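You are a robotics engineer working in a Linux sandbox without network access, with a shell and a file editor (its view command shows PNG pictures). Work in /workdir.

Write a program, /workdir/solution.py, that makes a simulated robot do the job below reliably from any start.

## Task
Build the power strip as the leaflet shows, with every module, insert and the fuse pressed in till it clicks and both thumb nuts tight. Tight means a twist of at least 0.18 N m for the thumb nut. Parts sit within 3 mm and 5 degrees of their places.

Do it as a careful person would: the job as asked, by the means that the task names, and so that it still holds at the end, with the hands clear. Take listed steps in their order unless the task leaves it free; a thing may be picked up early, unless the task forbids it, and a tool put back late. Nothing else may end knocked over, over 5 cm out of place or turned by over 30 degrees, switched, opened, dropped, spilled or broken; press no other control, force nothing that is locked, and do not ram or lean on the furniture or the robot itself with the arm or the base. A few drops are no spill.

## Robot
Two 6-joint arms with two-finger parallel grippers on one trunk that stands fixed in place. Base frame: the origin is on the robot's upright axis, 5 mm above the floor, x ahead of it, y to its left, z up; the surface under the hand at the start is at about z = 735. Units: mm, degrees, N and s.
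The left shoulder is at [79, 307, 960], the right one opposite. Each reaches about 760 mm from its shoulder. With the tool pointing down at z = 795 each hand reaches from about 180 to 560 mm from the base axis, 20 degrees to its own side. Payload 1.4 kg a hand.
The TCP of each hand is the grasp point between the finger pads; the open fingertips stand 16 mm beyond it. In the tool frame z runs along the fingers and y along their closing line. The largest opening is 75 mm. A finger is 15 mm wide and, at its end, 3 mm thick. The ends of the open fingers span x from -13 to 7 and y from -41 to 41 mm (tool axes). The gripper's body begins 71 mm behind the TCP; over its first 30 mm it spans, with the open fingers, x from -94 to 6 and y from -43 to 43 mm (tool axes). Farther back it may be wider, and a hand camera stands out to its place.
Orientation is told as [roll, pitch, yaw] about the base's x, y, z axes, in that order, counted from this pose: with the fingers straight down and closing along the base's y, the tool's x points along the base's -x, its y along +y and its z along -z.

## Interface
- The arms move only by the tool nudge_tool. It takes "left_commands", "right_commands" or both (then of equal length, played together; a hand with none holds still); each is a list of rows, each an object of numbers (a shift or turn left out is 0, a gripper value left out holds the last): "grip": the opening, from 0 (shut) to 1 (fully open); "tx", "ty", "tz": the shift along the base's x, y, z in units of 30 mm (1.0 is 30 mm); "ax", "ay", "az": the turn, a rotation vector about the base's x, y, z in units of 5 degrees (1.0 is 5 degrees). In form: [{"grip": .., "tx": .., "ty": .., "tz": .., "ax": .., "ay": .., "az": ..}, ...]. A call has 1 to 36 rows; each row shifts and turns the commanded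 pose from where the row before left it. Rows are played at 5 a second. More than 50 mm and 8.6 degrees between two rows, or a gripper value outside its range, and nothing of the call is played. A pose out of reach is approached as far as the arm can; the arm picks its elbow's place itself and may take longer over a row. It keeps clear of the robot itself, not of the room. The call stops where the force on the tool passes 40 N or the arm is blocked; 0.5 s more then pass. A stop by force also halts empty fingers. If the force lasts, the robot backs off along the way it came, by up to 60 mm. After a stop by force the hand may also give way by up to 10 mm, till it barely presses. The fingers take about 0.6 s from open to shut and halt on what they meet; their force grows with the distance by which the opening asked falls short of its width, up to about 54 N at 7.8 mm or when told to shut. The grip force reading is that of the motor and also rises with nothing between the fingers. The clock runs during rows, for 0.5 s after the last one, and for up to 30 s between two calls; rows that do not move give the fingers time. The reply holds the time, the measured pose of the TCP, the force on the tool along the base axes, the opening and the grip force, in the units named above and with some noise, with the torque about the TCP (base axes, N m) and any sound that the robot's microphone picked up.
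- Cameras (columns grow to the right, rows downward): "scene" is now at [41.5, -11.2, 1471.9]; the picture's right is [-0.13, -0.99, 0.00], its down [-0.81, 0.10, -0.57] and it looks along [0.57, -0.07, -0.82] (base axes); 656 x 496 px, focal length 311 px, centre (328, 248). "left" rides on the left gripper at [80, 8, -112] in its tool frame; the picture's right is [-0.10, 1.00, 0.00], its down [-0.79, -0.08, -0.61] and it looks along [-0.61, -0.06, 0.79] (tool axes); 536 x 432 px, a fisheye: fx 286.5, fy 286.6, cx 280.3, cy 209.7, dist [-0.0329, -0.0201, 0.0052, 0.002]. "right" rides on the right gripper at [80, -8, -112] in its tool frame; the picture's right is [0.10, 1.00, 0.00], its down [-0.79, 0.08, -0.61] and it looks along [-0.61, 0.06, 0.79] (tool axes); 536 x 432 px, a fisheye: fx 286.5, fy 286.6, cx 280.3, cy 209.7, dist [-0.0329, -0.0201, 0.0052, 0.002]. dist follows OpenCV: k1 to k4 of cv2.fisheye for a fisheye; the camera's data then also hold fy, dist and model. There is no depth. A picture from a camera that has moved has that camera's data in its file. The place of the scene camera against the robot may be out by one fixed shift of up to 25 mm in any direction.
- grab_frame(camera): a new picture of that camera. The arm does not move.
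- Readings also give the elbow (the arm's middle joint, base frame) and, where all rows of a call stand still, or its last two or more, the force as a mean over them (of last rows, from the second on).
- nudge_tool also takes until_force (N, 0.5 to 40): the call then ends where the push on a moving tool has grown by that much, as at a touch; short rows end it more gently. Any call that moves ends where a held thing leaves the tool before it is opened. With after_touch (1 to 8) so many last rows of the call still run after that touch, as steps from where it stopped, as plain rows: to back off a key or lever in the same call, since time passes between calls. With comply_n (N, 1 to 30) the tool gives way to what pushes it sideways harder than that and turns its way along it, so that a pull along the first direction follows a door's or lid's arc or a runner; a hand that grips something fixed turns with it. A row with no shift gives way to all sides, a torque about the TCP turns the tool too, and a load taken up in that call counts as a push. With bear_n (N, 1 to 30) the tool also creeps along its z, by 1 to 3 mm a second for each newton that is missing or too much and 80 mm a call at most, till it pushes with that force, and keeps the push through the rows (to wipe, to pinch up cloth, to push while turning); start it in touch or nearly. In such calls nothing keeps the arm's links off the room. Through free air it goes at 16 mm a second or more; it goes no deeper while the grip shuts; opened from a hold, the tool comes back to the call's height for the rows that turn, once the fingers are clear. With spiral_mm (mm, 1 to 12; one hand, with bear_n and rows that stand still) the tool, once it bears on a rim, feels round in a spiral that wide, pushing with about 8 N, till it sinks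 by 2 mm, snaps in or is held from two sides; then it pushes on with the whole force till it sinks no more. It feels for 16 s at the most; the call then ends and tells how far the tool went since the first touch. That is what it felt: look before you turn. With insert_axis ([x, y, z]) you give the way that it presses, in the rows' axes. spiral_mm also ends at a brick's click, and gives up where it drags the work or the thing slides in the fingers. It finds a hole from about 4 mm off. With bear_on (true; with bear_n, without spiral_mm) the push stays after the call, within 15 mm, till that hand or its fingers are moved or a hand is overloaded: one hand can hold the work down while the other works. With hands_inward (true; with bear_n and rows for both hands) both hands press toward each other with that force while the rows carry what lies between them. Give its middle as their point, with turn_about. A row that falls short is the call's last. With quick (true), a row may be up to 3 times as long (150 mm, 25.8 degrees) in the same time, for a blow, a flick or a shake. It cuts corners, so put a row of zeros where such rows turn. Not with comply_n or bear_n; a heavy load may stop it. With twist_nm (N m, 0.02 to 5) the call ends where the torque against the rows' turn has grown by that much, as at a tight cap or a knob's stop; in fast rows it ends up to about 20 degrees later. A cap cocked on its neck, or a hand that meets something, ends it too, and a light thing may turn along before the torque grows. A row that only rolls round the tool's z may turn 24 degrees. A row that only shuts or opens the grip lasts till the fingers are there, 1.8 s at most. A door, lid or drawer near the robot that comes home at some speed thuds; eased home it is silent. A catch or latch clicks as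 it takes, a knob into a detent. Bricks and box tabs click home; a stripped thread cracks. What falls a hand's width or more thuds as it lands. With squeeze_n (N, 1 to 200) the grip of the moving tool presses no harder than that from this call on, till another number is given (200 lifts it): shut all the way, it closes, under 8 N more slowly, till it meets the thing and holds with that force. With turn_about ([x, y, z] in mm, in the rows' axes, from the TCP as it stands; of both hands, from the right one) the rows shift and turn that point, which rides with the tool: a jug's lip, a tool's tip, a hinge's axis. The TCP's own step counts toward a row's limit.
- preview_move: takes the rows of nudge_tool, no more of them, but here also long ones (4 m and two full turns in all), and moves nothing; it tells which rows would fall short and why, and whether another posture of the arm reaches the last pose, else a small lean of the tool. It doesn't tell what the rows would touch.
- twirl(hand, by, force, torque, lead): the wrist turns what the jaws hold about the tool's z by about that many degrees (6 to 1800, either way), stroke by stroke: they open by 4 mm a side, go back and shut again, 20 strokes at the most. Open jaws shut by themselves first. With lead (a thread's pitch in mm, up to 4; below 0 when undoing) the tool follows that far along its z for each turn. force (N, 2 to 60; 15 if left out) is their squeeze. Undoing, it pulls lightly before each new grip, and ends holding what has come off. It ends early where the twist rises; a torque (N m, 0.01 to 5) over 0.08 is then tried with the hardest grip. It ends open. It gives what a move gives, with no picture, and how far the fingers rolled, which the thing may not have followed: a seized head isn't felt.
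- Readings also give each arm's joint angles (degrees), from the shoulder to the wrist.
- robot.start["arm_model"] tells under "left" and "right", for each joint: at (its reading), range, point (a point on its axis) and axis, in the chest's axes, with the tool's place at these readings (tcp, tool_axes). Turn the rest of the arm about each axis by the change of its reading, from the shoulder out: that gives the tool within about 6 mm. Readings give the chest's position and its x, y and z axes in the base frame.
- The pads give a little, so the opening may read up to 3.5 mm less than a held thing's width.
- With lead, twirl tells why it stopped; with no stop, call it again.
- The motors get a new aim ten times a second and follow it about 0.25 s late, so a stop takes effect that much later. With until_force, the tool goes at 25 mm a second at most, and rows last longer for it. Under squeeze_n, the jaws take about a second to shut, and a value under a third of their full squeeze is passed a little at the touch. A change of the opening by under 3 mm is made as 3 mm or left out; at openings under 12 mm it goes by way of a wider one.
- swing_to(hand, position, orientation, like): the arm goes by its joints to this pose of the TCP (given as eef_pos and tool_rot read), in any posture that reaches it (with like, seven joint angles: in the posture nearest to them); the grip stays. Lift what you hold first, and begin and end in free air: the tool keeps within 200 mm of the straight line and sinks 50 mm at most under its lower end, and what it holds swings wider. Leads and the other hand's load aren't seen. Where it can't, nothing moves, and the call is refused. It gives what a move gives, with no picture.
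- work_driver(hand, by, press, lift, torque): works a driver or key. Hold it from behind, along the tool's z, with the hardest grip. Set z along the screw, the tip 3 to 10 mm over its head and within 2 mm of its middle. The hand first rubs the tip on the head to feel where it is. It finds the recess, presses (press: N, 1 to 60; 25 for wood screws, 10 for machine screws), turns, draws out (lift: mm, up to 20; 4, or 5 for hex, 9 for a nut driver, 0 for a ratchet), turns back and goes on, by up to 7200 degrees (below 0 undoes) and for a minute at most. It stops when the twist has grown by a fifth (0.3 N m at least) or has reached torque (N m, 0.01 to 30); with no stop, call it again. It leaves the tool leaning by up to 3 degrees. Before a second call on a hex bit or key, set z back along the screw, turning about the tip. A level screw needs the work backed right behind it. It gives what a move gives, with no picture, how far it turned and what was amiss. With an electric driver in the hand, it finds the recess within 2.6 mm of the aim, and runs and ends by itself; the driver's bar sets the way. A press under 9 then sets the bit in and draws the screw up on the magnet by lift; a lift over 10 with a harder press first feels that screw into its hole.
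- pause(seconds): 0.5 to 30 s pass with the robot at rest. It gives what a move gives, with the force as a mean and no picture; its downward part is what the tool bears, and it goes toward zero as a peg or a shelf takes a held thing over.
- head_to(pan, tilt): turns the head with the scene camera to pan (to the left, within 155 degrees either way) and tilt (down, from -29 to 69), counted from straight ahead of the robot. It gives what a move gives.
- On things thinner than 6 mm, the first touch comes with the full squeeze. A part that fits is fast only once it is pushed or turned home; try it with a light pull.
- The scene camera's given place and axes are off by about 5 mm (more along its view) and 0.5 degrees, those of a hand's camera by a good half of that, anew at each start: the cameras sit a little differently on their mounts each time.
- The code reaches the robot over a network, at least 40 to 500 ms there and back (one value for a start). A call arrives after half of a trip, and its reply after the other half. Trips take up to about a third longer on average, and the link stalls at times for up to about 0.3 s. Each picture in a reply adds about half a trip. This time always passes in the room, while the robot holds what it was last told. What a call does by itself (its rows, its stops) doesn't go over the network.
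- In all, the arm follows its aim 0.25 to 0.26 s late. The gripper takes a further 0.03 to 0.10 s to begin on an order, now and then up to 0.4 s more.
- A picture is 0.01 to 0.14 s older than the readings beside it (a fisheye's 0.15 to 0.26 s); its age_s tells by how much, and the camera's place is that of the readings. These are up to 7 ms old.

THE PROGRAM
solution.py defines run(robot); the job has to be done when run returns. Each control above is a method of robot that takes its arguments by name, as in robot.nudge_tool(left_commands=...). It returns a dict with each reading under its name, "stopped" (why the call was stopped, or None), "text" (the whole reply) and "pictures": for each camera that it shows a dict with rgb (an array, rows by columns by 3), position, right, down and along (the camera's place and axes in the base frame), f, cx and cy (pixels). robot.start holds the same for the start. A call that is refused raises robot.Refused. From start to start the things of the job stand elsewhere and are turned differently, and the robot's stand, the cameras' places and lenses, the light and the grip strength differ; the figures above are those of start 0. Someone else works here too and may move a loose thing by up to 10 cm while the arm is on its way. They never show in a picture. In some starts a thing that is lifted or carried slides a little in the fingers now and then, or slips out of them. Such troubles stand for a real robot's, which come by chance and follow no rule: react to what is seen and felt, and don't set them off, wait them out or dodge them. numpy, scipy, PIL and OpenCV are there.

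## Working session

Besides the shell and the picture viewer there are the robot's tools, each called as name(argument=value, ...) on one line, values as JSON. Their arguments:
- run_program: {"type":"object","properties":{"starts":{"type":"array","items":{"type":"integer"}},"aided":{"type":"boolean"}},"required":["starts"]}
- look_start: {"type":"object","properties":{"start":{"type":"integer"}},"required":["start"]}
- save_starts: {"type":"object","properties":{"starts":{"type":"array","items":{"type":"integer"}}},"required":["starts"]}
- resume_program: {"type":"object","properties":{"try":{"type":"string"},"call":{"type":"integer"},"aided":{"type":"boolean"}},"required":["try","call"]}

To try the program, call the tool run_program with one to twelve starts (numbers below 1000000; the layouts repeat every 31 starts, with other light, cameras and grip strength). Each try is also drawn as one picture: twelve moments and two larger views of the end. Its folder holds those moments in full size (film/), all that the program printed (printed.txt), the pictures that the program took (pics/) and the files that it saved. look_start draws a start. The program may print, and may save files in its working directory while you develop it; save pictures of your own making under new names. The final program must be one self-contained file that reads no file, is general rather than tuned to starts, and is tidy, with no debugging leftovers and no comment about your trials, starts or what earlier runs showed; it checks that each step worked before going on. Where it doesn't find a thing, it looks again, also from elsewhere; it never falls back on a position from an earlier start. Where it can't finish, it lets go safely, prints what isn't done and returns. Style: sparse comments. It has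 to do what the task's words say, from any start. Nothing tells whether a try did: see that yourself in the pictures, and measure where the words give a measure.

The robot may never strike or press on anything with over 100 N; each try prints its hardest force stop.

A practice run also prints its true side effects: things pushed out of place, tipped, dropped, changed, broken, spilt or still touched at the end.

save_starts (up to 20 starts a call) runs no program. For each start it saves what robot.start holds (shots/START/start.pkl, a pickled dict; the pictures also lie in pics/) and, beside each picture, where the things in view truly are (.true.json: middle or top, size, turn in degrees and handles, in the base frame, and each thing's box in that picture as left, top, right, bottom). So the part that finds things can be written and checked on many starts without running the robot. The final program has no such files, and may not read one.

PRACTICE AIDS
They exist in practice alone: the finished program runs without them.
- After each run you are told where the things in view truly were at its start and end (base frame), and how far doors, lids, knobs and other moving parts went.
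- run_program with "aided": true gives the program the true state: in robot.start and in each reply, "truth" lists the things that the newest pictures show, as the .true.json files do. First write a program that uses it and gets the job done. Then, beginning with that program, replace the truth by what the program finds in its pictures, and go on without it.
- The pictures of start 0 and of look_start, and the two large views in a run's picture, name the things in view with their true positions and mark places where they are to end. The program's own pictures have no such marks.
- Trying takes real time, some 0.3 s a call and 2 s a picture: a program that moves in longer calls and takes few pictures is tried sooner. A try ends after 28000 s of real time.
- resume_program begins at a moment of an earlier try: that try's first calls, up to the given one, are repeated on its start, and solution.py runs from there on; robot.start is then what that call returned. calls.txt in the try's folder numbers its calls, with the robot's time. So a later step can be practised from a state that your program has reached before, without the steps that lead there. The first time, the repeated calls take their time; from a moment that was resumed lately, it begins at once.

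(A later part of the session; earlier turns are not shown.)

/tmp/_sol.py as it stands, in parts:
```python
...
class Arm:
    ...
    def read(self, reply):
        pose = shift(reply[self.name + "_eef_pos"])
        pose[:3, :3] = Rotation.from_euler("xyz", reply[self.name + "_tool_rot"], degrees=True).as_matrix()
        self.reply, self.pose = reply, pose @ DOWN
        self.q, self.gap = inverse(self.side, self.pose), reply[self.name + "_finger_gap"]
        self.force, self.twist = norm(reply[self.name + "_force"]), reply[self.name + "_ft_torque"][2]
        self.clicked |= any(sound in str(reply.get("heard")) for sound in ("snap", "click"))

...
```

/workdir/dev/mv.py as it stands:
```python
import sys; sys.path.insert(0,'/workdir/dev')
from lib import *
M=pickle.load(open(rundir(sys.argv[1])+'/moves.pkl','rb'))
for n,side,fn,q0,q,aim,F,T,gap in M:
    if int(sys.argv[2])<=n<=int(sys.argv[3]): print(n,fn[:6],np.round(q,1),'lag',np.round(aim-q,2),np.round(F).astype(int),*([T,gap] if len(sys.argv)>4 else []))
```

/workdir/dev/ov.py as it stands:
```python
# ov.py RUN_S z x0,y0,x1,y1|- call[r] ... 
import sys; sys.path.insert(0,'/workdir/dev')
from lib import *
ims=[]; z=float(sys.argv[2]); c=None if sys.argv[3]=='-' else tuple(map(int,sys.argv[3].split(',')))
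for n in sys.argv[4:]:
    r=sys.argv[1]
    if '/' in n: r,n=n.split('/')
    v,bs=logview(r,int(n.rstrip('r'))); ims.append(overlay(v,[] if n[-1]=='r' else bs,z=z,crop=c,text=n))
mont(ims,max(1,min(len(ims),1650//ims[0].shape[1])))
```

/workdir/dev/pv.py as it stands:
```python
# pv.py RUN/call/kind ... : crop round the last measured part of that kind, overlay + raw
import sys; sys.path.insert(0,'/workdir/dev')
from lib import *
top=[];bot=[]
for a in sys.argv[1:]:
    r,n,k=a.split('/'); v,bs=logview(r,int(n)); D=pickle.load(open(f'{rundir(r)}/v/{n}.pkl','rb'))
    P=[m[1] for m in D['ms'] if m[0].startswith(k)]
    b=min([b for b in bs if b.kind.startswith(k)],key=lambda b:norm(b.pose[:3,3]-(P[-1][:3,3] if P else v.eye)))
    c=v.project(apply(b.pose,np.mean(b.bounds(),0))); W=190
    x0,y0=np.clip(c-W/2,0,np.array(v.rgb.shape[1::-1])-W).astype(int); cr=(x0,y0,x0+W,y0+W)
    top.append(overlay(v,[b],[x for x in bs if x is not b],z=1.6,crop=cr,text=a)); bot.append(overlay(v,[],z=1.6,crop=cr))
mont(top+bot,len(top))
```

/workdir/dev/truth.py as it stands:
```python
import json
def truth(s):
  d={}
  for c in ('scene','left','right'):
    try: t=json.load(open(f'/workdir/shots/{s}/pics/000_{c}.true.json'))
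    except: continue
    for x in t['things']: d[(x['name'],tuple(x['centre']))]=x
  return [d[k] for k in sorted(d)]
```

View /tmp/a.png

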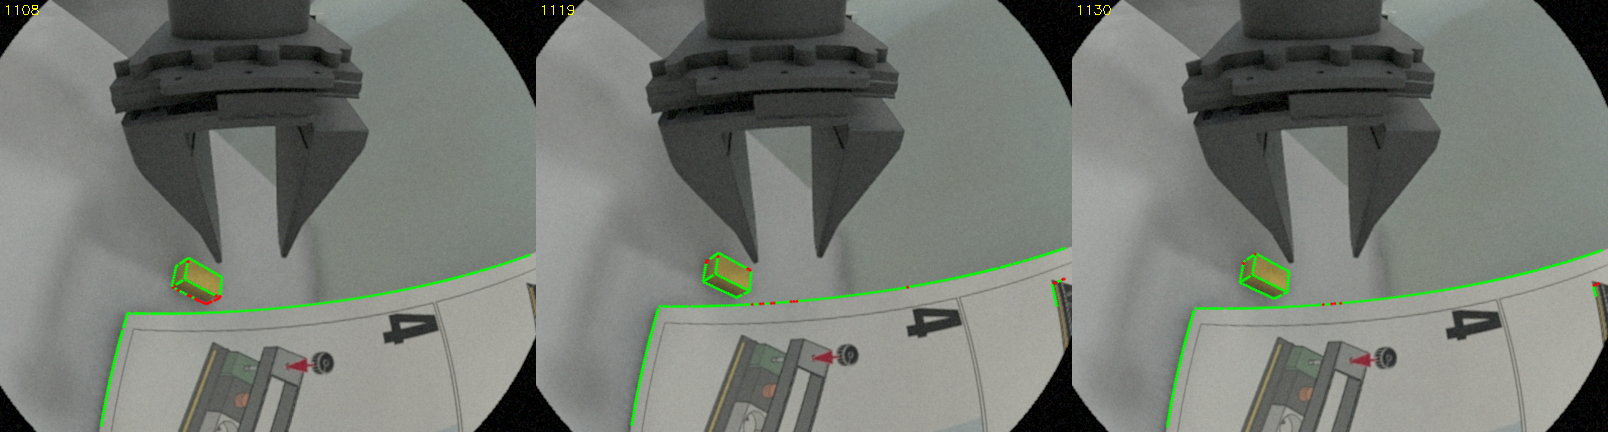

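```bash
cd /workdir && for f in runs/0{35,36,37,38,39,40}_start*/log.txt; do awk -v f=$f '/fingertips/{w=NR;l=$0} /seek/&&w&&NR-w<8{c[$3" "$4]++; w=0} END{for(k in c) print f,k,c[k]}' $f; done; cat dev/pl1.py | cut -c1-250; python3 dev/lg.py 040_79 60 150 | cut -c1-200
```

```text
runs/035_start0/log.txt white module 1
runs/035_start4/log.txt fuse module 1
runs/039_start35/log.txt fuse module 1
runs/040_start72/log.txt yellow insert 18
runs/040_start79/log.txt fuse module 1
import sys; sys.path.insert(0,'/workdir/dev')
from lib import *
from truth import truth
KIND={'module channel':'channel','strip cover':'cover','charger module':'charger','thumb nut':'nut','fuse carrier':'fuse'}
HOME=[(k,(i-2.5)*BAY,FLOOR,28) for i,k in enumerate(('fuse module','white module','red module','white module','charger','data module'))]+[
('end block',-STUD_X,FLOOR,0),('end block',STUD_X,FLOOR,0),('fuse',-2.5*BAY,FLOOR+16+8,8),('blue insert',2.5*BAY-POCKET_X,FLOOR+26,8),('yellow insert',2.5*BAY+POCKET_X,FLOOR+26,8),('cover',0,20.5,0),('nut',-STUD_X,47,0),('nut',STUD_X,47,0)]
def layout(s,cls=Assembly):
    class R: start=pickle.load(open(f'/workdir/shots/{s}/start.pkl','rb'))
    job=cls(R); B=job.belief; job.ground[:]=-99; Tr=truth(s); v=View(R.start['pictures']['scene'])
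    c=[t for t in Tr if t['name']=='module channel'][0]; B.x[0]=c['foot_top_z'][0]; B.x[1]=S=c['size'][0]/368; n=0;m=0
    for t in Tr:
        k=KIND.get(t['name'],t['name'])
        if k=='mains module': k=['white module','red module','white module'][n%3]; n+=1
        if k=='data insert': k=['blue insert','yellow insert'][m%2]; m+=1
        if k not in SHAPES: continue
        T=shift(*t['centre'][:2],B.table)@turn(2,t['yaw'])@(rests(k,S)[int(t['tilt']>45)])
        B.put(job.channel if k=='channel' else Part(k),None,T,[1]*6)
    C=B.pose(job.channel); yaw=wrap(bearing(C[:3,0])+90,180)-90
    B.put(Part('leaflet'),None,shift(C[:3,3])@turn(2,yaw)@shift(0,130,0)@turn(0,60),[1]*6)
    return job
if __name__=='__main__':
  for s in map(int,sys.argv[1:]):
    job=layout(s); B=job.belief; C=B.pose(job.channel); S=B.scale; out=[]; t0=time.time()
    rr=lambda P:min(norm(P[:2,3]-shoulder(sd)[:2]) for sd in(-1,1))
    for k,x,z,F in HOME:
        goal=C@shift(x*S,0,z*S); ms=[(job.planner(p).first_move(p,[(goal,0)]+[(raised(goal,24*S),4)]*(k=='end block'),F,[]),p) for p in B.parts if p.kind==k and not p.carrier]
        if not ms: out.append('-'); continue
        mv,p=min(ms,key=lambda m:m[0].cost)
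        out.append(f'{mv.cost:.0f}{"" if mv.final else "*"}{"^"*int(mv.final and mv.target[2,3]>goal[2,3]+1)}{"/%d"%mv.skew if mv.skew else ""}' if mv.cost<1e9 else f'[{k} r={rr(B.pose(p)):.0f}>{rr(goal):.0f}]'); B.put(p,job.channel,goal,[1]*6)
        if k=='nut':
            try: out[-1]+='(%d)'%(len(job.stroke(Seat('nut',x,41,0,0,0,0,p))[1])*7.5)
            except Trouble: out[-1]+='(0)'
    print(s,' '.join(out),f'{time.time()-t0:.0f}s',flush=True)
 @63 fus .86 99 [-.3 -1.1 2.5] 63 seek white 68 seek white
TROUBLE 68 no hand can look at [775. 612. 762.] 70 seek data survey table 746 scale 1057 missing []
== 76 survey 231s 76 fingertips (0) right 56  82 seek fuse @85 cha 1.00 12 [-2 6 1]
85 take fuse right at [738 -83.5 746] w 47.6 lean 54 -> 54 [500 30 746] stage 17.5 s3[-3.5 -.3 -3.4] gap 46.7 [-2.6 .2 -.1] s2[-3.1 -3.3 -5.2]
103 take fuse left at [500 30.2 746] w 47.5 lean 12 -> 12 [495 388 752] final 6.1 @107 cha .89 536 [2.6 1.6 .4] s1[-.4 0 -.4] gap 46.7 [-1 -2.8 -.2] s2[-.6 -.2 -.1] 118L[-.7 .2 11.8] F10[-.6 .1 4.9] *
== 126 fuse 335s
126 take white left at [401 662 746] w 47.5 lean 6 -> 6 [509 339 752] final 5.7 s1[.5 -1 -.1] gap 46.7 [0 -.7 0] s2[-.7 .2 -.2] 140L[-.3 0 6.3] F10[-.4 .7 3.1] F13[-.5 1 .7] *snap* F16[.7 .9 -1.5] 149
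== 149 white 382s
149 take red left at [500 -216 746] w 47.6 lean 48 -> 48 [523 291 752] final 10.5
```

```bash
cd /workdir && sed -n '1,50p' src/c_parts.py | cut -c1-170; sed -n '1,16p' src/b_shapes.py | cut -c1-170; grep -n "def rod" -A8 src/b_shapes.py; python3 dev/lg.py 040_76 737 900 | cut -c1-1500
```

```text
# ---------------------------------------------------------------- the kit, at nominal size
# Each part has its origin under its middle. On the strip x runs from the fuse to the data module,
# and the yellow stripe lies towards -y.

FLOOR, WALL_TOP, STUD_TOP, STUD_X, BAY = 6.0, 19.4, 54.6, 162.0, 48.0
MODULE_H, BLOCK_H, INSERT_H, FUSE_H, NUT_H, COVER_H = 36.0, 30.0, 29.0, 32.0, 15.0, 20.7
PLATE, PLATE_LENGTH, POCKET_X = 4.0, 35.5, 11.15


def module(paint, *holes):
    return [box(paint, 47, 45, 11, MODULE_H, holes=holes), box(paint, 44.8, 44.9, 0, 11)]


def mains(paint):
    return module(paint, rod(paint, 38.7, 20, MODULE_H)) + [rod("hole", 4.9, 20, 20.1, x=x) for x in (-9.6, 9.6)]


def insert(paint):
    return [box(paint, 14.6, 16.6, 0, INSERT_H, holes=[box("hole", 12, 8.8, 20, INSERT_H)])]


def drawing(x, y, slant):
    corners = [(x + u, y + v + slant * u, z) for z in (0.1, 0) for u, v in ((-59, -12), (59, -12), (59, 12), (-59, 12))]
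    return wedge("dark", corners, [(0, 1), (1, 2), (2, 3), (3, 0)])


SHAPES = {
    "channel": [box("black", 368, 75.7, 2.1, FLOOR), box("stripe", 352.7, 7.2, FLOOR, FLOOR + 0.1, y=-32.4)]
    + [box("black", 1.9, 46.4, FLOOR, 14.1, x=k * BAY) for k in range(-3, 4)]
    + [solid for s in (-1, 1) for solid in (
        box("black", 360, 2.45, FLOOR, WALL_TOP, y=24.4 * s), box("copper", 287, 4.25, FLOOR, FLOOR + 0.1, y=9 * s),
        rod("metal", 5, FLOOR, 41, x=STUD_X * s), rod("metal", 6, 41, STUD_TOP, x=STUD_X * s))],
    "cover": [solid for s in (-1, 1) for solid in (
        box("metal", 360, 2.2, 0, COVER_H, y=24.9 * s),
        box("metal", PLATE_LENGTH, 47.6, COVER_H - PLATE, COVER_H, x=162.25 * s,
            holes=[rod("hole", 6.9, COVER_H - PLATE, COVER_H, x=STUD_X * s)]))],
    "fuse module": module("dark", rod("hole", 12.6, 16, MODULE_H)),
    "white module": mains("white"),
    "red module": mains("red"),
    "charger": module("grey") + [box("slot", 12.6, 4.8, MODULE_H, MODULE_H + 0.1, y=y) for y in (-9.1, 9.1)],
    "data module": module("beige", *(box("beige", 15.4, 17.4, 20, MODULE_H, x=POCKET_X * s) for s in (-1, 1)))
    + [box("label", 38.6, 7, MODULE_H, MODULE_H + 0.2, y=-16.1)],
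    "end block": [box("green", 30, 45, 0, BLOCK_H, holes=[rod("hole", 6.8, 0, BLOCK_H)])],
    "blue insert": insert("blue"),
    "yellow insert": insert("yellow"),
    "fuse": [rod("orange", 17.5, 20.3, 31.4), rod("cream", 12, 5.1, 20.3), rod("metal", 11.4, 0.4, 5.1)],
    "nut": [rod("dark", 24.2, 5, NUT_H, holes=[rod("hole", 6, 5, NUT_H)]), rod("dark", 13, 0, 5)],
    "leaflet": [box("metal", 420, 300, -4, 0, y=159), drawing(135.5, 71.5, 0), drawing(0, 78, -0.25),
                drawing(-134, 197, -0.25), rod("dark", 22, 0, 0.1, x=-121, y=133)],
}
# ---------------------------------------------------------------- shapes

# Rough colours under a light in which the table is grey 130. None: the brightness can't be foreseen.
PAINT = {
    "table": (130, 130, 130), "black": (36, 36, 38), "hole": (14, 14, 14), "dark": (48, 48, 50),
    "copper": (150, 90, 45), "stripe": (135, 115, 25), "white": (150, 150, 152), "red": (140, 35, 35),
    "grey": (82, 85, 92), "beige": (145, 130, 105), "label": (45, 40, 80), "green": (35, 85, 50),
    "blue": (35, 70, 135), "yellow": (155, 120, 20), "orange": (160, 72, 15), "cream": (145, 142, 128),
    "slot": (25, 35, 60), "finger": (40, 40, 40), "metal": None,
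}
PAINT_NAMES = list(PAINT)
PAINT_RGB = np.array([PAINT[name] or (130, 130, 135) for name in PAINT_NAMES], float)
FINGER, METAL = PAINT_NAMES.index("finger"), PAINT_NAMES.index("metal")


class Solid:
88:def rod(paint, diameter, z0, z1, x=0.0, y=0.0, holes=()):
89-    r = diameter / 2
90-    corners = list(itertools.product((x - r, x + r), (y - r, y + r), (z0, z1)))
91-    return Solid(paint, [(0, 0, 1, z1), (0, 0, -1, -z0)], [], corners, (x, y, r), holes)
92-
93-
94-def wedge(paint, corners, lines=()):
95-    corners = np.array(corners, float)
96-    planes = np.unique(ConvexHull(corners).equations.round(5), axis=0) * [1, 1, 1, -1]
 737 admit (1) [0 0 1.8 0 -.1 0] [-2.9 -.3 -1.3] 0
== 737 cover 1703s
737 take nut left at [239 32.6 735] w 23.9 lean 0 -> 0 [469 105 781] final 5.1 @741 nut .93 60 [.3 1 -6] s1[-.8 .7 -.7] gap 24 [-1.4 -1.1 -.2] @747 cha .69 322 [-.4 0 .1] @747 nut .65 25 [0 -.7 .1] s2[-.9 -.7 -1.2] @751 nut .68 29 752L[-.3 -.9 16.1] F4[.3 -1.7 16.2] 756L[-.9 -1.2 16] F4[-.4 -.5 16] 760L[1.4 -.1 15.9] F4[2 -.5 16.3] 764L[-.5 .3 15.9] F4[-.5 2.6 16.2] 768L[-1.2 .1 16.1] F4[-1 1.8 16.3] 772L[.7 .5 16.1] F4[1 .1 16.3] s2[.3 .2 -.3] @779 nut .69 29 780L[-.1 -.1 16] F5[.1 .2 16.1] 784L[.1 -.1 15.7] F5[.1 1.9 15.9] 788L[-.7 1.3 15.9] F5[-.1 -1.4 16] 792L[-.6 -.6 15.9] F5[-.6 -2.1 15.9] 796L[2 -.9 16] F5[2.3 -2.1 16] 800L[-.9 .5 15.8] F5[-.8 .6 16] s1[-.5 .3 -.8] @806 nut .73 31 807L[.7 .2 15.9] F7[1.1 -1.5 16.3] 811L[-.2 .6 16.2] F7[.3 .1 16] 815L[0 .5 15.9] F7[.2 -.5 16] 819L[1 1.3 15.9] F7[1 2.9 15.9] 823L[-2.4 -.2 16] F7[-2.2 .6 16.1] 827L[1.3 -.3 15.9] F7[1.4 .5 16.2] s2[-.6 -1.4 .5] @834 cha .74 335 @834 nut .63 26 835L[-.2 -1 16.1] F6[.1 -2.1 16.4] 839L[.1 -.2 15.9] F6[.2 -.5 16.3] 843L[.4 -.9 16.1] F6[.4 -1 16] 847L[-.7 0 16] F6[-.5 1.3 16.2] 851L[1.3 .4 16.1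] F6[1.2 .8 16.1] 855L[-1.2 -1.6 15.7] F6[-1.1 -2.6 15.8]
TROUBLE 858 the nut doesn't find its way in 858 recover s1[-1 0 -.2]
874 take nut left at [279 229 735] w 23.9 lean 0 -> 0 [469 105 781] final 5.1 s1[.2 -.5 .1] gap 23.8 [.8 .1 0] @882 cha .71 341 @882 nut .65 26 s2[-.9 -.5 -.6] @886 nut .70 31 [-.1 -.1 -1] 887L[.2 -1.7 14.7] F4[.3 -2 14.7] 891L[-.6 -2 14.6] F4[-.2 -3.6 14.9] 895L[-1 -.2 14.9] F4[-.7 -.9 14.8] 899L[.8 -1 14.7] F4[1 -.7 14.9]
```

```bash
cd /workdir && cat > /tmp/t.py <<'EOF'
import glob,re,numpy as np
for d in sorted(glob.glob('/workdir/runs/040_*')):
    L=open(d+'/log.txt').read(); S=float(re.search(r'scale (\S+)',L)[1])/1000; r={}
    for m in re.finditer(r'take ([a-z ]+) (left|right) at .* w (\S+) .*\n(?:(?!.*take).*\n)*?.*take \(\d+\) gap (\S+)',L): r.setdefault(m[1].split()[-1],[]).append(float(m[4])+.65-float(m[3]))
    print(d[-2:],'%.3f'%S,{k[:3]:'%.1f'%np.median(v) for k,v in r.items()})
    for m in re.finditer(r'take nut (left|right) at .* -> (\S+) .*final.*\n((?:(?!\d+ take|.*admit).*\n)*)',L):
        P=re.findall(r'(lower|press) \(\d+\) (?:F\d+ )?\[(.*)\]',m[3]); n=sum(p[0]=='lower' for p in P)
        if P: print('      nut',m[1],m[2],'pecks',n,[p[1] for p in P[-2:]])
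EOF
python3 /tmp/t.py;  export OMP_NUM_THREADS=1; python3 dev/pv.py 40_76/741/nut 40_76/747/nut 40_76/751/nut 40_76/806/nut 40_76/886/nut
```

```text
64 1.079 {'mod': '0.1'}
70 1.021 {'mod': '-0.1', 'cha': '-0.1', 'blo': '0.1', 'fus': '-0.4'}
72 0.932 {'mod': '-0.2', 'cha': '-0.5', 'blo': '-0.1', 'fus': '-0.4', 'ins': '-0.2', 'cov': '-0.1', 'nut': '-0.1'}
      nut left -6.0 pecks 1 ['-0.3 1.7 6.4']
      nut right -0.0 pecks 2 ['0.6 0.4 13.6', '0.2 -1.2 8.4']
73 1.026 {'mod': '-0.1', 'cha': '-0.1', 'blo': '-0.1', 'fus': '0.0', 'ins': '-0.1', 'cov': '-0.0', 'nut': '0.9'}
      nut left 6.0 pecks 1 ['0.2 0.6 7.1']
      nut right 0.0 pecks 1 ['0.1 0.1 7.5']
74 1.048 {'mod': '-0.1', 'cha': '-0.2', 'blo': '-0.0', 'fus': '-0.4', 'ins': '-0.0', 'cov': '0.0', 'nut': '0.3'}
      nut left 12.0 pecks 4 ['2.3 -0.5 15.4', '-0.3 1.3 8.5']
      nut right 6.0 pecks 1 ['-0.2 -0.2 7.2']
75 0.990 {'mod': '-0.2', 'cha': '-0.4', 'blo': '-0.0', 'fus': '-0.4', 'ins': '-0.1', 'cov': '-0.1', 'nut': '-0.1'}
      nut left 0.0 pecks 1 ['-1.4 0.6 8.4']
      nut right -0.0 pecks 1 ['-0.5 -0.8 7.9']
76 0.990 {'mod': '-0.1', 'cha': '-0.4', 'blo': '-0.1', 'fus': '-0.3', 'ins': '-0.1', 'cov': '-0.0', 'nut': '0.6'}
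      nut left 0.0 pecks 24 ['-1.2 -1.6 15.7', '-1.1 -2.6 15.8']
      nut left 0.0 pecks 5 ['-0.0 0.8 14.9', '-2.0 1.9 5.4']
      nut left 48.0 pecks 1 ['0.5 -0.4 15.3', '-0.3 -0.5 7.9']
77 1.018 {'mod': '-0.4', 'cha': '-0.4', 'blo': '-0.2', 'fus': '-0.3', 'ins': '-0.1', 'cov': '-0.0', 'nut': '0.3'}
      nut left -0.0 pecks 1 ['-0.0 -0.2 9.9']
      nut right -0.0 pecks 1 ['-0.5 -0.0 7.7']
78 1.076 {'mod': '0.1', 'cha': '-0.1', 'blo': '-0.1', 'fus': '-0.3', 'ins': '-0.1', 'cov': '0.1', 'nut': '0.3'}
      nut left 18.0 pecks 3 ['-1.0 0.7 15.4', '0.6 2.5 7.4']
      nut left 48.0 pecks 2 ['0.4 -2.6 15.5', '-0.9 0.9 7.0']
79 1.057 {'mod': '-0.2'}
81 1.022 {'mod': '-0.1', 'cha': '-0.0', 'blo': '-0.2', 'fus': '-0.6', 'ins': '-0.1', 'cov': '0.0', 'nut': '0.6'}
      nut left -0.0 pecks 1 ['-1.1 0.2 7.8']
      nut right 30.0 pecks 1 ['0.3 -0.3 13.7', '-0.9 -1.4 6.4']
82 0.956 {'mod': '-0.1', 'cha': '-0.4', 'blo': '-0.1', 'fus': '-0.3', 'ins': '-0.1', 'cov': '0.0', 'nut': '0.1'}
      nut right -0.1 pecks 2 ['0.3 -1.0 13.7', '-0.9 0.7 7.0']
      nut left -0.1 pecks 2 ['-0.0 -1.4 13.5', '0.7 -0.1 6.6']
```

View /tmp/a.png

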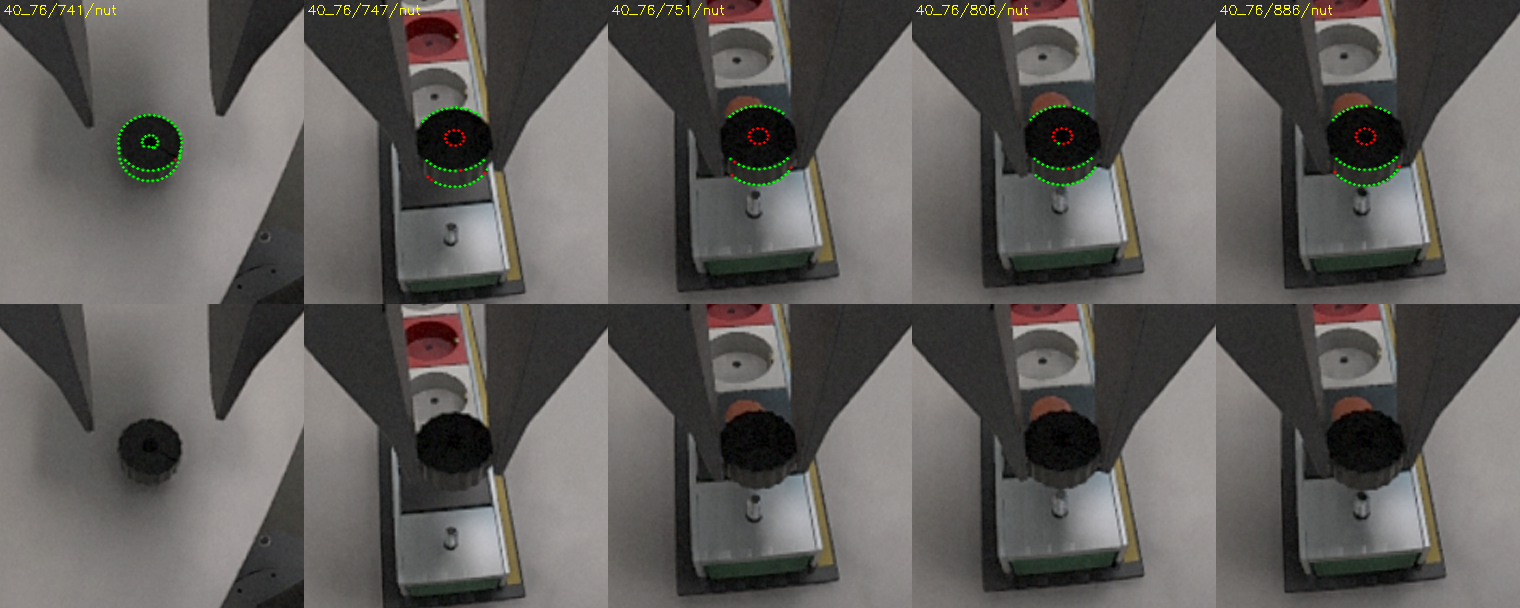

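```bash
cd /workdir && export OMP_NUM_THREADS=1; python3 dev/ov.py 40_76 2.6 200,0,400,250 751 886 40_73/$(grep -B3 -m1 -A12 "take nut" runs/040_start73/log.txt | grep "see .* nut" | tail -1 | awk '{print $2}')
```

```text
(no output)
```

View /tmp/a.png

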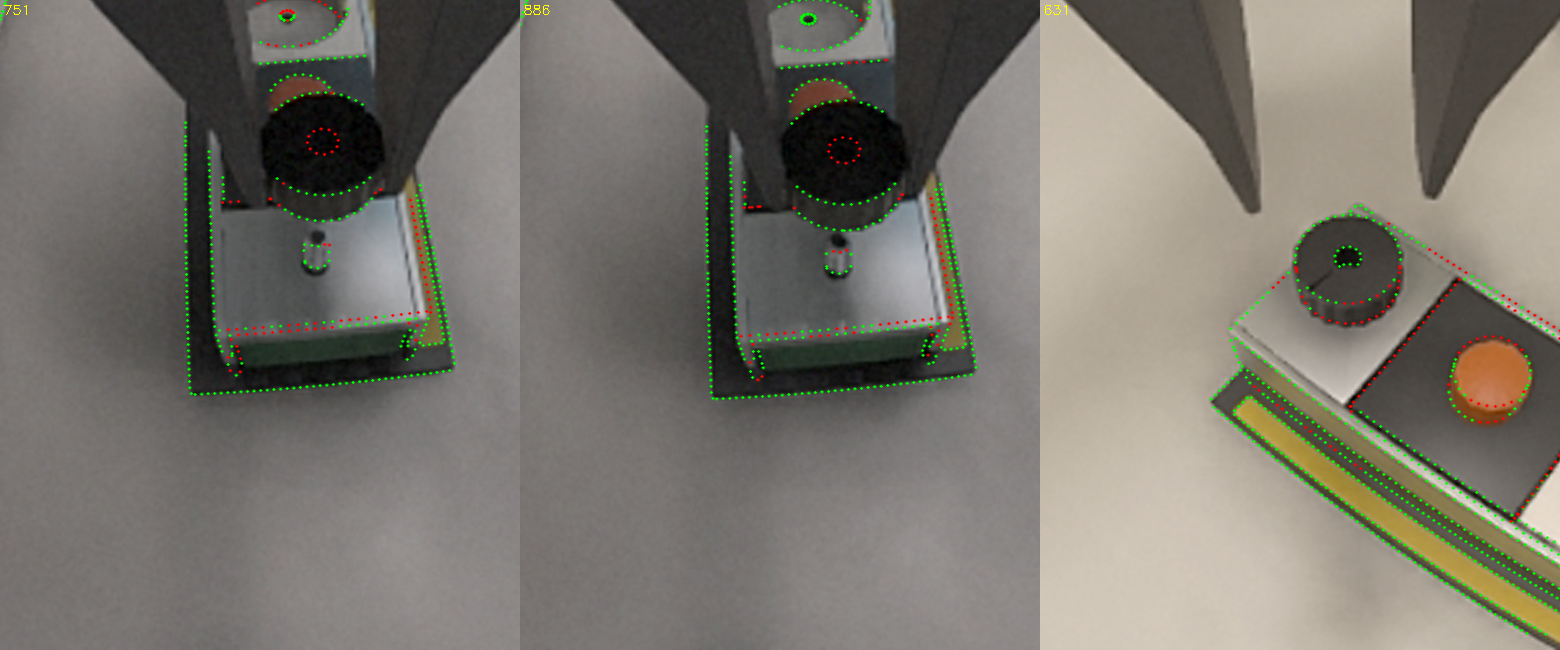

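```bash
cd /workdir && export OMP_NUM_THREADS=1; python3 dev/lg.py 040_76 329 545 | cut -c1-700; for s in 70 72 73 74 75 77 78 81 82; do awk -v s=$s '/take end block/{t=$5" lean "$13"->"$15" z"$18" "$19; n=0} /lower/{n++; l=$0} /admit/&&t{print s,t,"pecks",n,substr($0,1,90); t=""} /TROUBLE/&&t{print s,t,"pecks",n,$0; t=""}' runs/040_start$s/log.txt; done | cut -c1-150
```

```text
 329 admit (1) [-.1 -.1 -1 0 0 0] [-4.5 -3.3 .7] 0
== 329 end block 750s
333 take end block right at [472 -455 765] w 44.4 lean -36 -> 54 [357 -242 750] stage 23.7 s2[-1 -.3 -.4] gap 43.6 [-.7 -2.3 -.8] @342 cha .56 233 BAD s1[-2.4 .1 -1.1] @349 cha .55 230 BAD
349 take end block right at [361 -242 750] w 44.4 lean -36 -> 54 [469 -212 741] final 11.7 @351 cha .72 561 [-.1 -1 .2] @351 end .98 79 [-.6 -5.2 -.3] s1[-1.1 0 -1.2] gap 43.6 [.7 -2.1 0] @357 cha .70 332 s2[-1.5 .2 -1.8] @361 cha .70 330 362L[4.4 .5 49.1] F3[3.5 -.2 49.9] 370L[.3 -.3 14.8] F3[-.5 -1.2 15.6] 379L[-.5 -.1 2.4] @383 cha .71 225 @383 end .49 54 BAD
TROUBLE 383 the end block doesn't sit in its place 383 recover
390 take end block right at [466 -212 749] w 44.4 lean 0 -> 0 [466 -213 741] final 6.7 @392 end .81 38 [-.1 -4 2.3] s1[-1.1 -.8 -.2] gap 43.6 [.2 -1.4 -.1] @398 end .96 96 [-.5 .1 8.8] s2[.7 .9 -1.2] 404L[.8 .1 44.7] F3[.4 -.7 44.8] 409L[-.1 .5 44.6] F3[-.2 -.6 44.7] 414L[.4 -.4 44.7] F3[.6 -.2 44.5] 419L[-.1 .9 44.4] F3[-1.5 .1 44.5] 424L[-.5 .4 44.5] F3[1.4 .3 44.6] 429L[-.8 -.4 44.7] F3[-.3 -.1 44.6] s2[.6 -.7 -.9] 438L[0 .6 44.7] F4[-1.7 -.1 44.5] 443L[-.1 -.5 44.5] F4[-1.2 -1.4 44.6] 448L[.3 1 44.6] F4[-.3 .3 44.8] 453L[-.4 -.8 44.8] F4[1.4 -1 44.7] 458L[1.2 -.2 44.4] F4[.1 -.5 44.5] 463L[-.4 1.1 44.7] F4[1.3 .7 44.5] s1[-.2 .5 -1.2] 471L[.1 .1 44.6] F5[-.6 -1.2 44.7] 475L[.7 .2 45.1] F
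== 542 end block 1265s
544 take fuse right at [270 -470 741] w 17.3 lean -15 -> -15 [372 -413 741] stage 13.4
70 left lean -0.0->0.0 z735.8] final pecks 13    758 admit (1) [0.0 -0.0 -0.4 -0.0 0.0 -0.1] [4.5 -2.4 2.3] 0
70 right lean 0.0->0.0 z735.9] final pecks 4    799 admit (1) [0.1 -0.1 0.2 0.0 0.0 0.0] [2.8 -2.0 1.5] 0
72 left lean 12.0->12.0 z739.4] final pecks 24 TROUBLE 450 the end block doesn't find its way in
72 left lean 12.0->12.0 z739.4] final pecks 24 TROUBLE 611 the end block doesn't find its way in
72 left lean 18.0->18.0 z761.6] final pecks 1    648 admit (1) [0.2 0.0 -0.1 0.0 0.1 -0.0] [-7.5 1.5 2.7] 0
72 left lean 48.0->48.0 z761.8] final pecks 1 TROUBLE 669 the end block doesn't sit in its place
72 right lean 17.9->18.0 z739.5] final pecks 24 TROUBLE 881 the end block doesn't find its way in
72 right lean 18.0->18.0 z739.7] final pecks 2    925 admit (1) [-0.0 -0.2 -0.1 0.1 -0.0 0.0] [-5.5 0.4 2.5] 0
73 left lean -0.0->-0.0 z737.2] final pecks 5    394 admit (1) [0.2 0.1 -0.9 -0.0 0.0 0.0] [-3.1 3.0 2.3] 0
73 right lean 0.0->0.0 z737.2] final pecks 3    426 admit (1) [-0.3 -0.3 -0.8 0.1 -0.1 0.0] [-4.4 4.0 2.3] 0
74 left lean 0.0->0.0 z749.9] final pecks 2    331 admit (1) [0.2 0.3 -0.9 -0.1 0.0 0.0] [-1.3 -2.9 2.8] 0
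74 right lean 0.0->-0.0 z749.2] final pecks 1    357 admit (1) [0.0 0.0 -0.1 0.0 0.0 0.1] [-2.1 -2.7 2.3] 0
75 left lean 0.0->0.0 z749.5] final pecks 6    312 admit (1) [0.2 0.1 0.5 -0.0 0.1 0.0] [-2.2 -3.8 1.0] 0
75 right lean 12.0->12.0 z749.7] final pecks 1    336 admit (1) [-0.1 0.1 1.9 -0.1 -0.0 0.0] [-3.2 -1.8 -0.2] 0
77 left lean 0.0->-0.0 z744.3] final pecks 3    317 admit (1) [-0.2 0.1 -0.9 -0.1 -0.1 0.0] [-1.6 1.0 2.4] 0
77 right lean 12.0->12.0 z744.4] final pecks 3    356 admit (1) [0.0 0.3 -0.2 -0.1 -0.0 -0.0] [-1.4 1.2 1.5] 0
78 left lean 30.0->30.0 z772.8] final pecks 1    344 admit (1) [-0.6 -0.1 -0.7 0.0 -0.1 -0.1] [-3.9 2.3 -0.4] 0
78 left lean 54.0->54.0 z772.6] final pecks 2 TROUBLE 371 the end block doesn't sit in its place
78 right lean -6.0->-6.0 z746.8] final pecks 1    401 admit (1) [-0.3 -0.0 -1.0 -0.0 -0.1 0.0] [-4.0 4.2 0.0] 0
81 left lean 0.0->-0.0 z743.4] final pecks 1    405 admit (1) [0.1 -0.2 -0.5 0.1 0.0 0.1] [-4.2 0.2 3.2] 0
81 right lean 0.0->0.0 z743.0] final pecks 8    474 admit (1) [-0.2 0.1 -0.4 -0.0 -0.0 -0.0] [-2.9 1.1 3.2] 0
82 right lean 0.0->0.0 z738.0] final pecks 0 TROUBLE 295 the end block isn't where it should be
82 left lean 54.0->54.0 z761.0] final pecks 9 TROUBLE 360 the end block doesn't sit in its place
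82 right lean 0.0->0.0 z738.2] final pecks 3    404 admit (1) [0.1 0.1 -0.3 -0.1 0.0 0.0] [-1.5 -1.3 0.9] 0
82 left lean -0.0->-0.0 z738.0] final pecks 5    448 admit (1) [0.3 -0.2 -1.1 0.1 0.1 -0.0] [-0.4 -1.4 1.8] 0
```

```bash
cd /workdir && export OMP_NUM_THREADS=1; python3 dev/pv.py 40_76/329/end 40_76/542/end 40_76/398/end 40_76/383/end 40_76/392/end; python3 dev/lg.py 040_70 670 760 | cut -c1-900; python3 dev/lg.py 040_81 405 475 | cut -c1-700;  python3 dev/lg.py 040_72 669 930 | cut -c1-500
```

```text
 670L[-.1 -.3 13] F3[-1.6 .6 12.8] 679L[-.1 -.3 12.7] F3[1 .2 13.2] 688L[-.2 -.2 13.5] F3[-1.7 .4 13.7] 697L[-.1 -.1 12.7] F3[-.8 .5 12.8] s2[-1.3 -.7 .6] 707L[0 .5 36.4] F4[-1.9 2 36.7] 711L[.4 1.2 48.7] F4[.9 1.5 48.7] 717L[-.6 .6 36.1] F4[-2.5 1.1 36.3] 726L[-.6 -.6 13.1] F4[-2.5 0 13] 735L[-.2 0 12.6] F4[-.9 1.2 12.9] 739L[.1 .3 48.3] F4[-3.2 -.7 36.5] F4[-2.1 -.1 36.3] s2[-.3 -.7 .1] 754L[-.6 -.2 -1.1] 758 admit (1) [0 0 -.4 0 0 -.1] [4.5 -2.4 2.3] 0
== 758 end block 1819s
758 take end block right at [318 -468 729] w 45.9 lean 0 -> 0 [452 -220 735] final 6.8
 405 admit (1) [.1 -.2 -.5 .1 0 .1] [-4.2 .2 3.2] 0
== 405 end block 902s
405 take end block right at [352 -150 736] w 45.9 lean 0 -> 0 [520 -92.1 743] final 5.8 s2[0 1 .3] gap 44.8 [.6 -.2 -.2] s2[1.1 -.2 1.5] 421L[0 1.2 47.6] F3[1.1 2.3 47.6] 425L[.8 1 47.7] F3[-.2 1 47.5] 434L[.5 -.2 11.9] F3[.4 1.1 11.9] 440L[1 -.2 35.1] F3[2 1.1 35.3] 446L[.1 -.3 35.3] F3[0 -.3 35.4] 452L[0 -.7 35.1] F3[.4 .4 35.5] s2[.1 .5 .8] 460L[-.3 -.1 47.6] F4[-1.8 -.3 47.6] 470L[.9 .2 -2.1] 474 admit (1) [-.2 .1 -.4 0 0 0] [-2.9 1.1 3.2] 0
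== 474 end block 1034s
 @669 cha .72 688 @669 end .62 50 [.5 .9 0]
TROUBLE 669 the end block doesn't sit in its place 669 recover
676 take end block right at [474 -130 750] w 41.8 lean 17.9 -> 18 [474 -131 739] final 7 s3[-.2 -.6 -2] gap 41.3 [-1.7 -2.6 -.2] s2[-.2 .8 -1.5] @690 cha .72 359 693L[-.1 -.5 33.1] F3[2.3 .2 33.2] 699L[.1 .1 33.4] F3[1.2 0 33.3] 708L[0 -.3 3.4] F3[1.6 .2 3.3] 714L[-.3 -.5 26.4] F3[1.1 -.9 18.8] F3[.3 -1.7 11.5] F3[.8 -.9 6.7] F3[1.3 -.2 3.7] F3[.4 -.6 3.7] 727L[.1 -.2 3.8] F3[.9 -.5 3.5] 736L[-.2 -.7 3.4] F3[0 -1.2 3.9] s2[.1 .4 -1.4] 746L[.1 .2 33.1] F4[.1 -.4 23.1] F4[-.6 -1.7 15] F4[.7 -.8 6.
TROUBLE 881 the end block doesn't find its way in 881 recover s1[-1.4 -.5 -1] @897 end .73 88 [.6 -.8 -1]
897 take end block right at [488 -230 734] w 41.8 lean 18 -> 18 [473 -131 739] final 6.6 @899 end .73 87 s1[-.9 -.2 .2] gap 41 [-.6 .5 -.3] s2[-1.4 -.5 .6] 912L[1.3 .6 33] F3[1.9 -.1 33.1] 921L[1.5 .8 -.2] @925 end .58 50 925 admit (1) [0 -.2 -.1 .1 0 0] [-5.5 .4 2.5] 0
== 925 end block 2293s @927 fus .93 40 [1.5 2.5 3.8]
927 take fuse right at [556 -445 739] w 16.3 lean 9 -> 9 [396 -363 739] stage 13.6 @929 cha .72 139 [-.2 -.1 .4]
```

View /tmp/a.png

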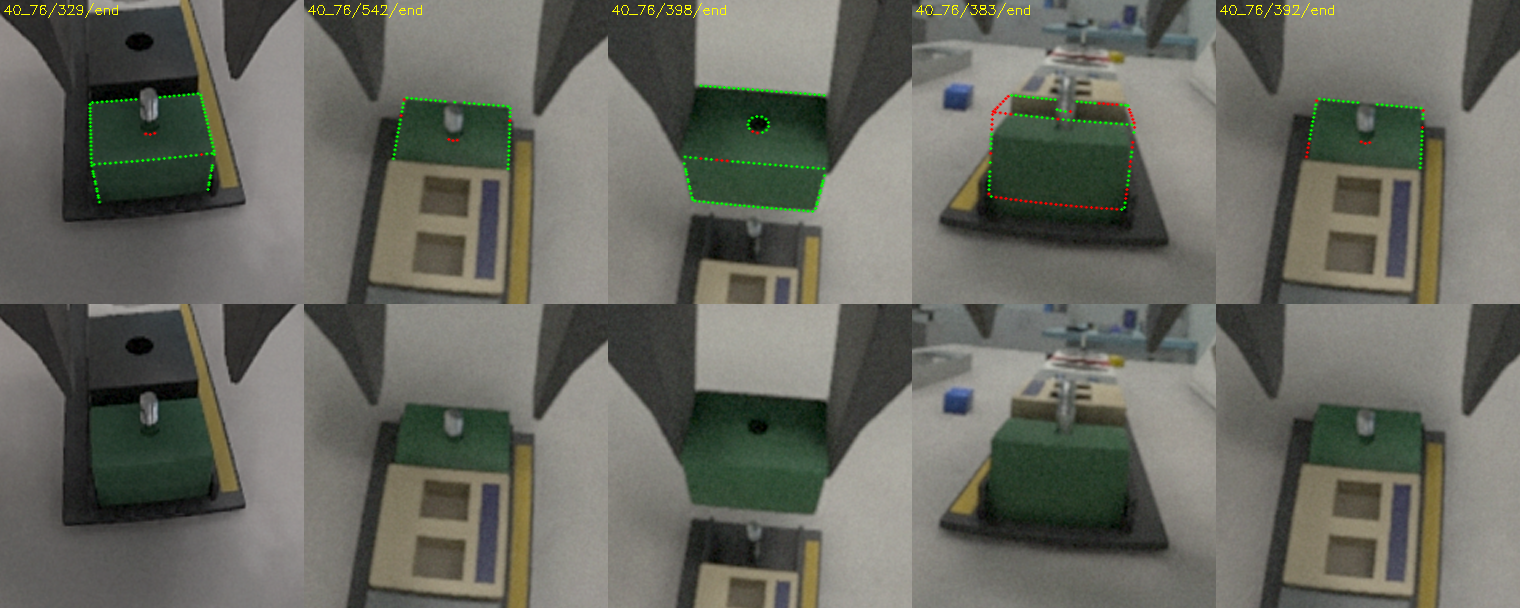

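```bash
cd /workdir && for s in 72 73 74 75 76 77 78 81 82; do echo -n "$s: "; awk '/take cover/{t=1} t&&/lower|press|admit|TROUBLE/{sub(/^ *[0-9]+ /,""); sub(/ \([0-9]+\)/,""); printf "%s; ",substr($0,1,70)} /CHECKPOINT.*cover/{exit}' runs/040_start$s/log.txt | sed -e 's/lower /L/g; s/press //g' | cut -c1-420; echo; done; python3 dev/mv.py 40_74 516 526
```

```text
72: L[-1.1 0.5 6.8]; F3 [-0.2 0.3 -1.7]; admit [0.0 0.0 -0.1 -0.0 -0.1 0.0] [-5.3 1.6 0.1] 0; 

73: L[-2.4 1.1 17.4]; F5 [-2.7 0.7 17.0]; L[1.1 1.3 6.4]; F3 [1.2 2.3 -3.4]; admit [0.1 0.0 -0.7 -0.0 0.2 -0.0] [-2.0 2.6 -1.7] 0; 

74: L[0.9 0.0 1.6]; admit [0.3 0.1 -0.6 -0.0 0.2 0.1] [-1.3 -2.4 -1.2] 0; 

75: TROUBLE 500 the right arm stopped short: stopped in row 7 (right hand); L[0.8 -0.2 18.6]; F5 [1.6 0.3 17.6]; L[-1.5 0.2 5.8]; F3 [-2.8 -1.2 -0.8]; admit [-0.2 0.1 -0.4 -0.0 -0.1 -0.0] [-2.3 -1.6 0.3] 0; 

76: TROUBLE 702 the cover lies otherwise than planned; TROUBLE 711 the cover lies otherwise than planned; L[-1.1 0.5 7.7]; F3 [-2.4 -0.8 -1.2]; admit [-0.0 -0.0 1.8 -0.0 -0.1 -0.0] [-2.9 -0.3 -1.3] 0; 

77: L[0.5 0.8 7.3]; F3 [-0.4 2.1 2.3]; admit [-0.0 0.2 -0.4 -0.1 0.1 0.0] [-1.5 0.8 1.3] 0; 

78: L[0.9 -0.4 1.0]; admit [-0.0 0.1 -0.6 -0.0 -0.2 0.1] [-3.8 2.8 -0.1] 0; 

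81: L[0.4 0.7 7.0]; F3 [0.6 1.8 2.2]; admit [0.3 0.1 -0.9 -0.0 0.3 0.0] [-3.4 1.1 0.6] 0; 

82: TROUBLE 579 the cover lies otherwise than planned; TROUBLE 588 the cover lies otherwise than planned; L[0.9 -0.9 16.8]; F5 [1.1 0.4 15.9]; L[-0.4 0.2 4.1]; F3 [-1.8 1.3 -2.3]; admit [0.0 -0.1 -0.6 0.0 -0.1 -0.0] [-0.6 -0.1 -1.5] 0; 

517 glide [-59.4  40.   95.5  30.5  15.8  45.3] lag [ 0.18  0.81  0.23 -0.17  0.6   0.65] [ 0 -1  1]
518 settle [-59.6  42.8  95.9  27.7  15.8  45.8] lag [-0.2   0.55  0.88 -0.84 -0.33 -0.51] [1 1 6]
519 take [-59.8  42.7  96.   27.8  15.7  45.3] lag [-0.08  0.62  0.77 -0.95 -0.21 -0.06] [ 0 -1  3]
520 glide [-59.4  37.4  92.5  39.7  15.   45.7] lag [ 0.04 -2.14 -1.09 -0.69  1.01  0.12] [ 0  0 -3]
521 cross [-32.8  62.9  36.7  74.2  17.8  67.9] lag [ 0.14  0.21 -0.48 -0.19  1.48  0.53] [-2  1 -2]
523 glide [-31.6  60.6  43.8  68.9  22.2  69.2] lag [ 0.27 -2.27  1.17 -1.66  1.43  0.15] [ 2  0 -1]
524 settle [-31.9  60.6  48.9  63.8  22.1  69. ] lag [-0.1  -0.09  0.06 -0.91  0.57 -0.3 ] [ 1  0 -1]
525 settle [-31.7  59.2  49.5  62.8  22.9  68.9] lag [-0.11  0.58 -0.85 -0.28  0.54 -0.25] [-3  1 -2]
```

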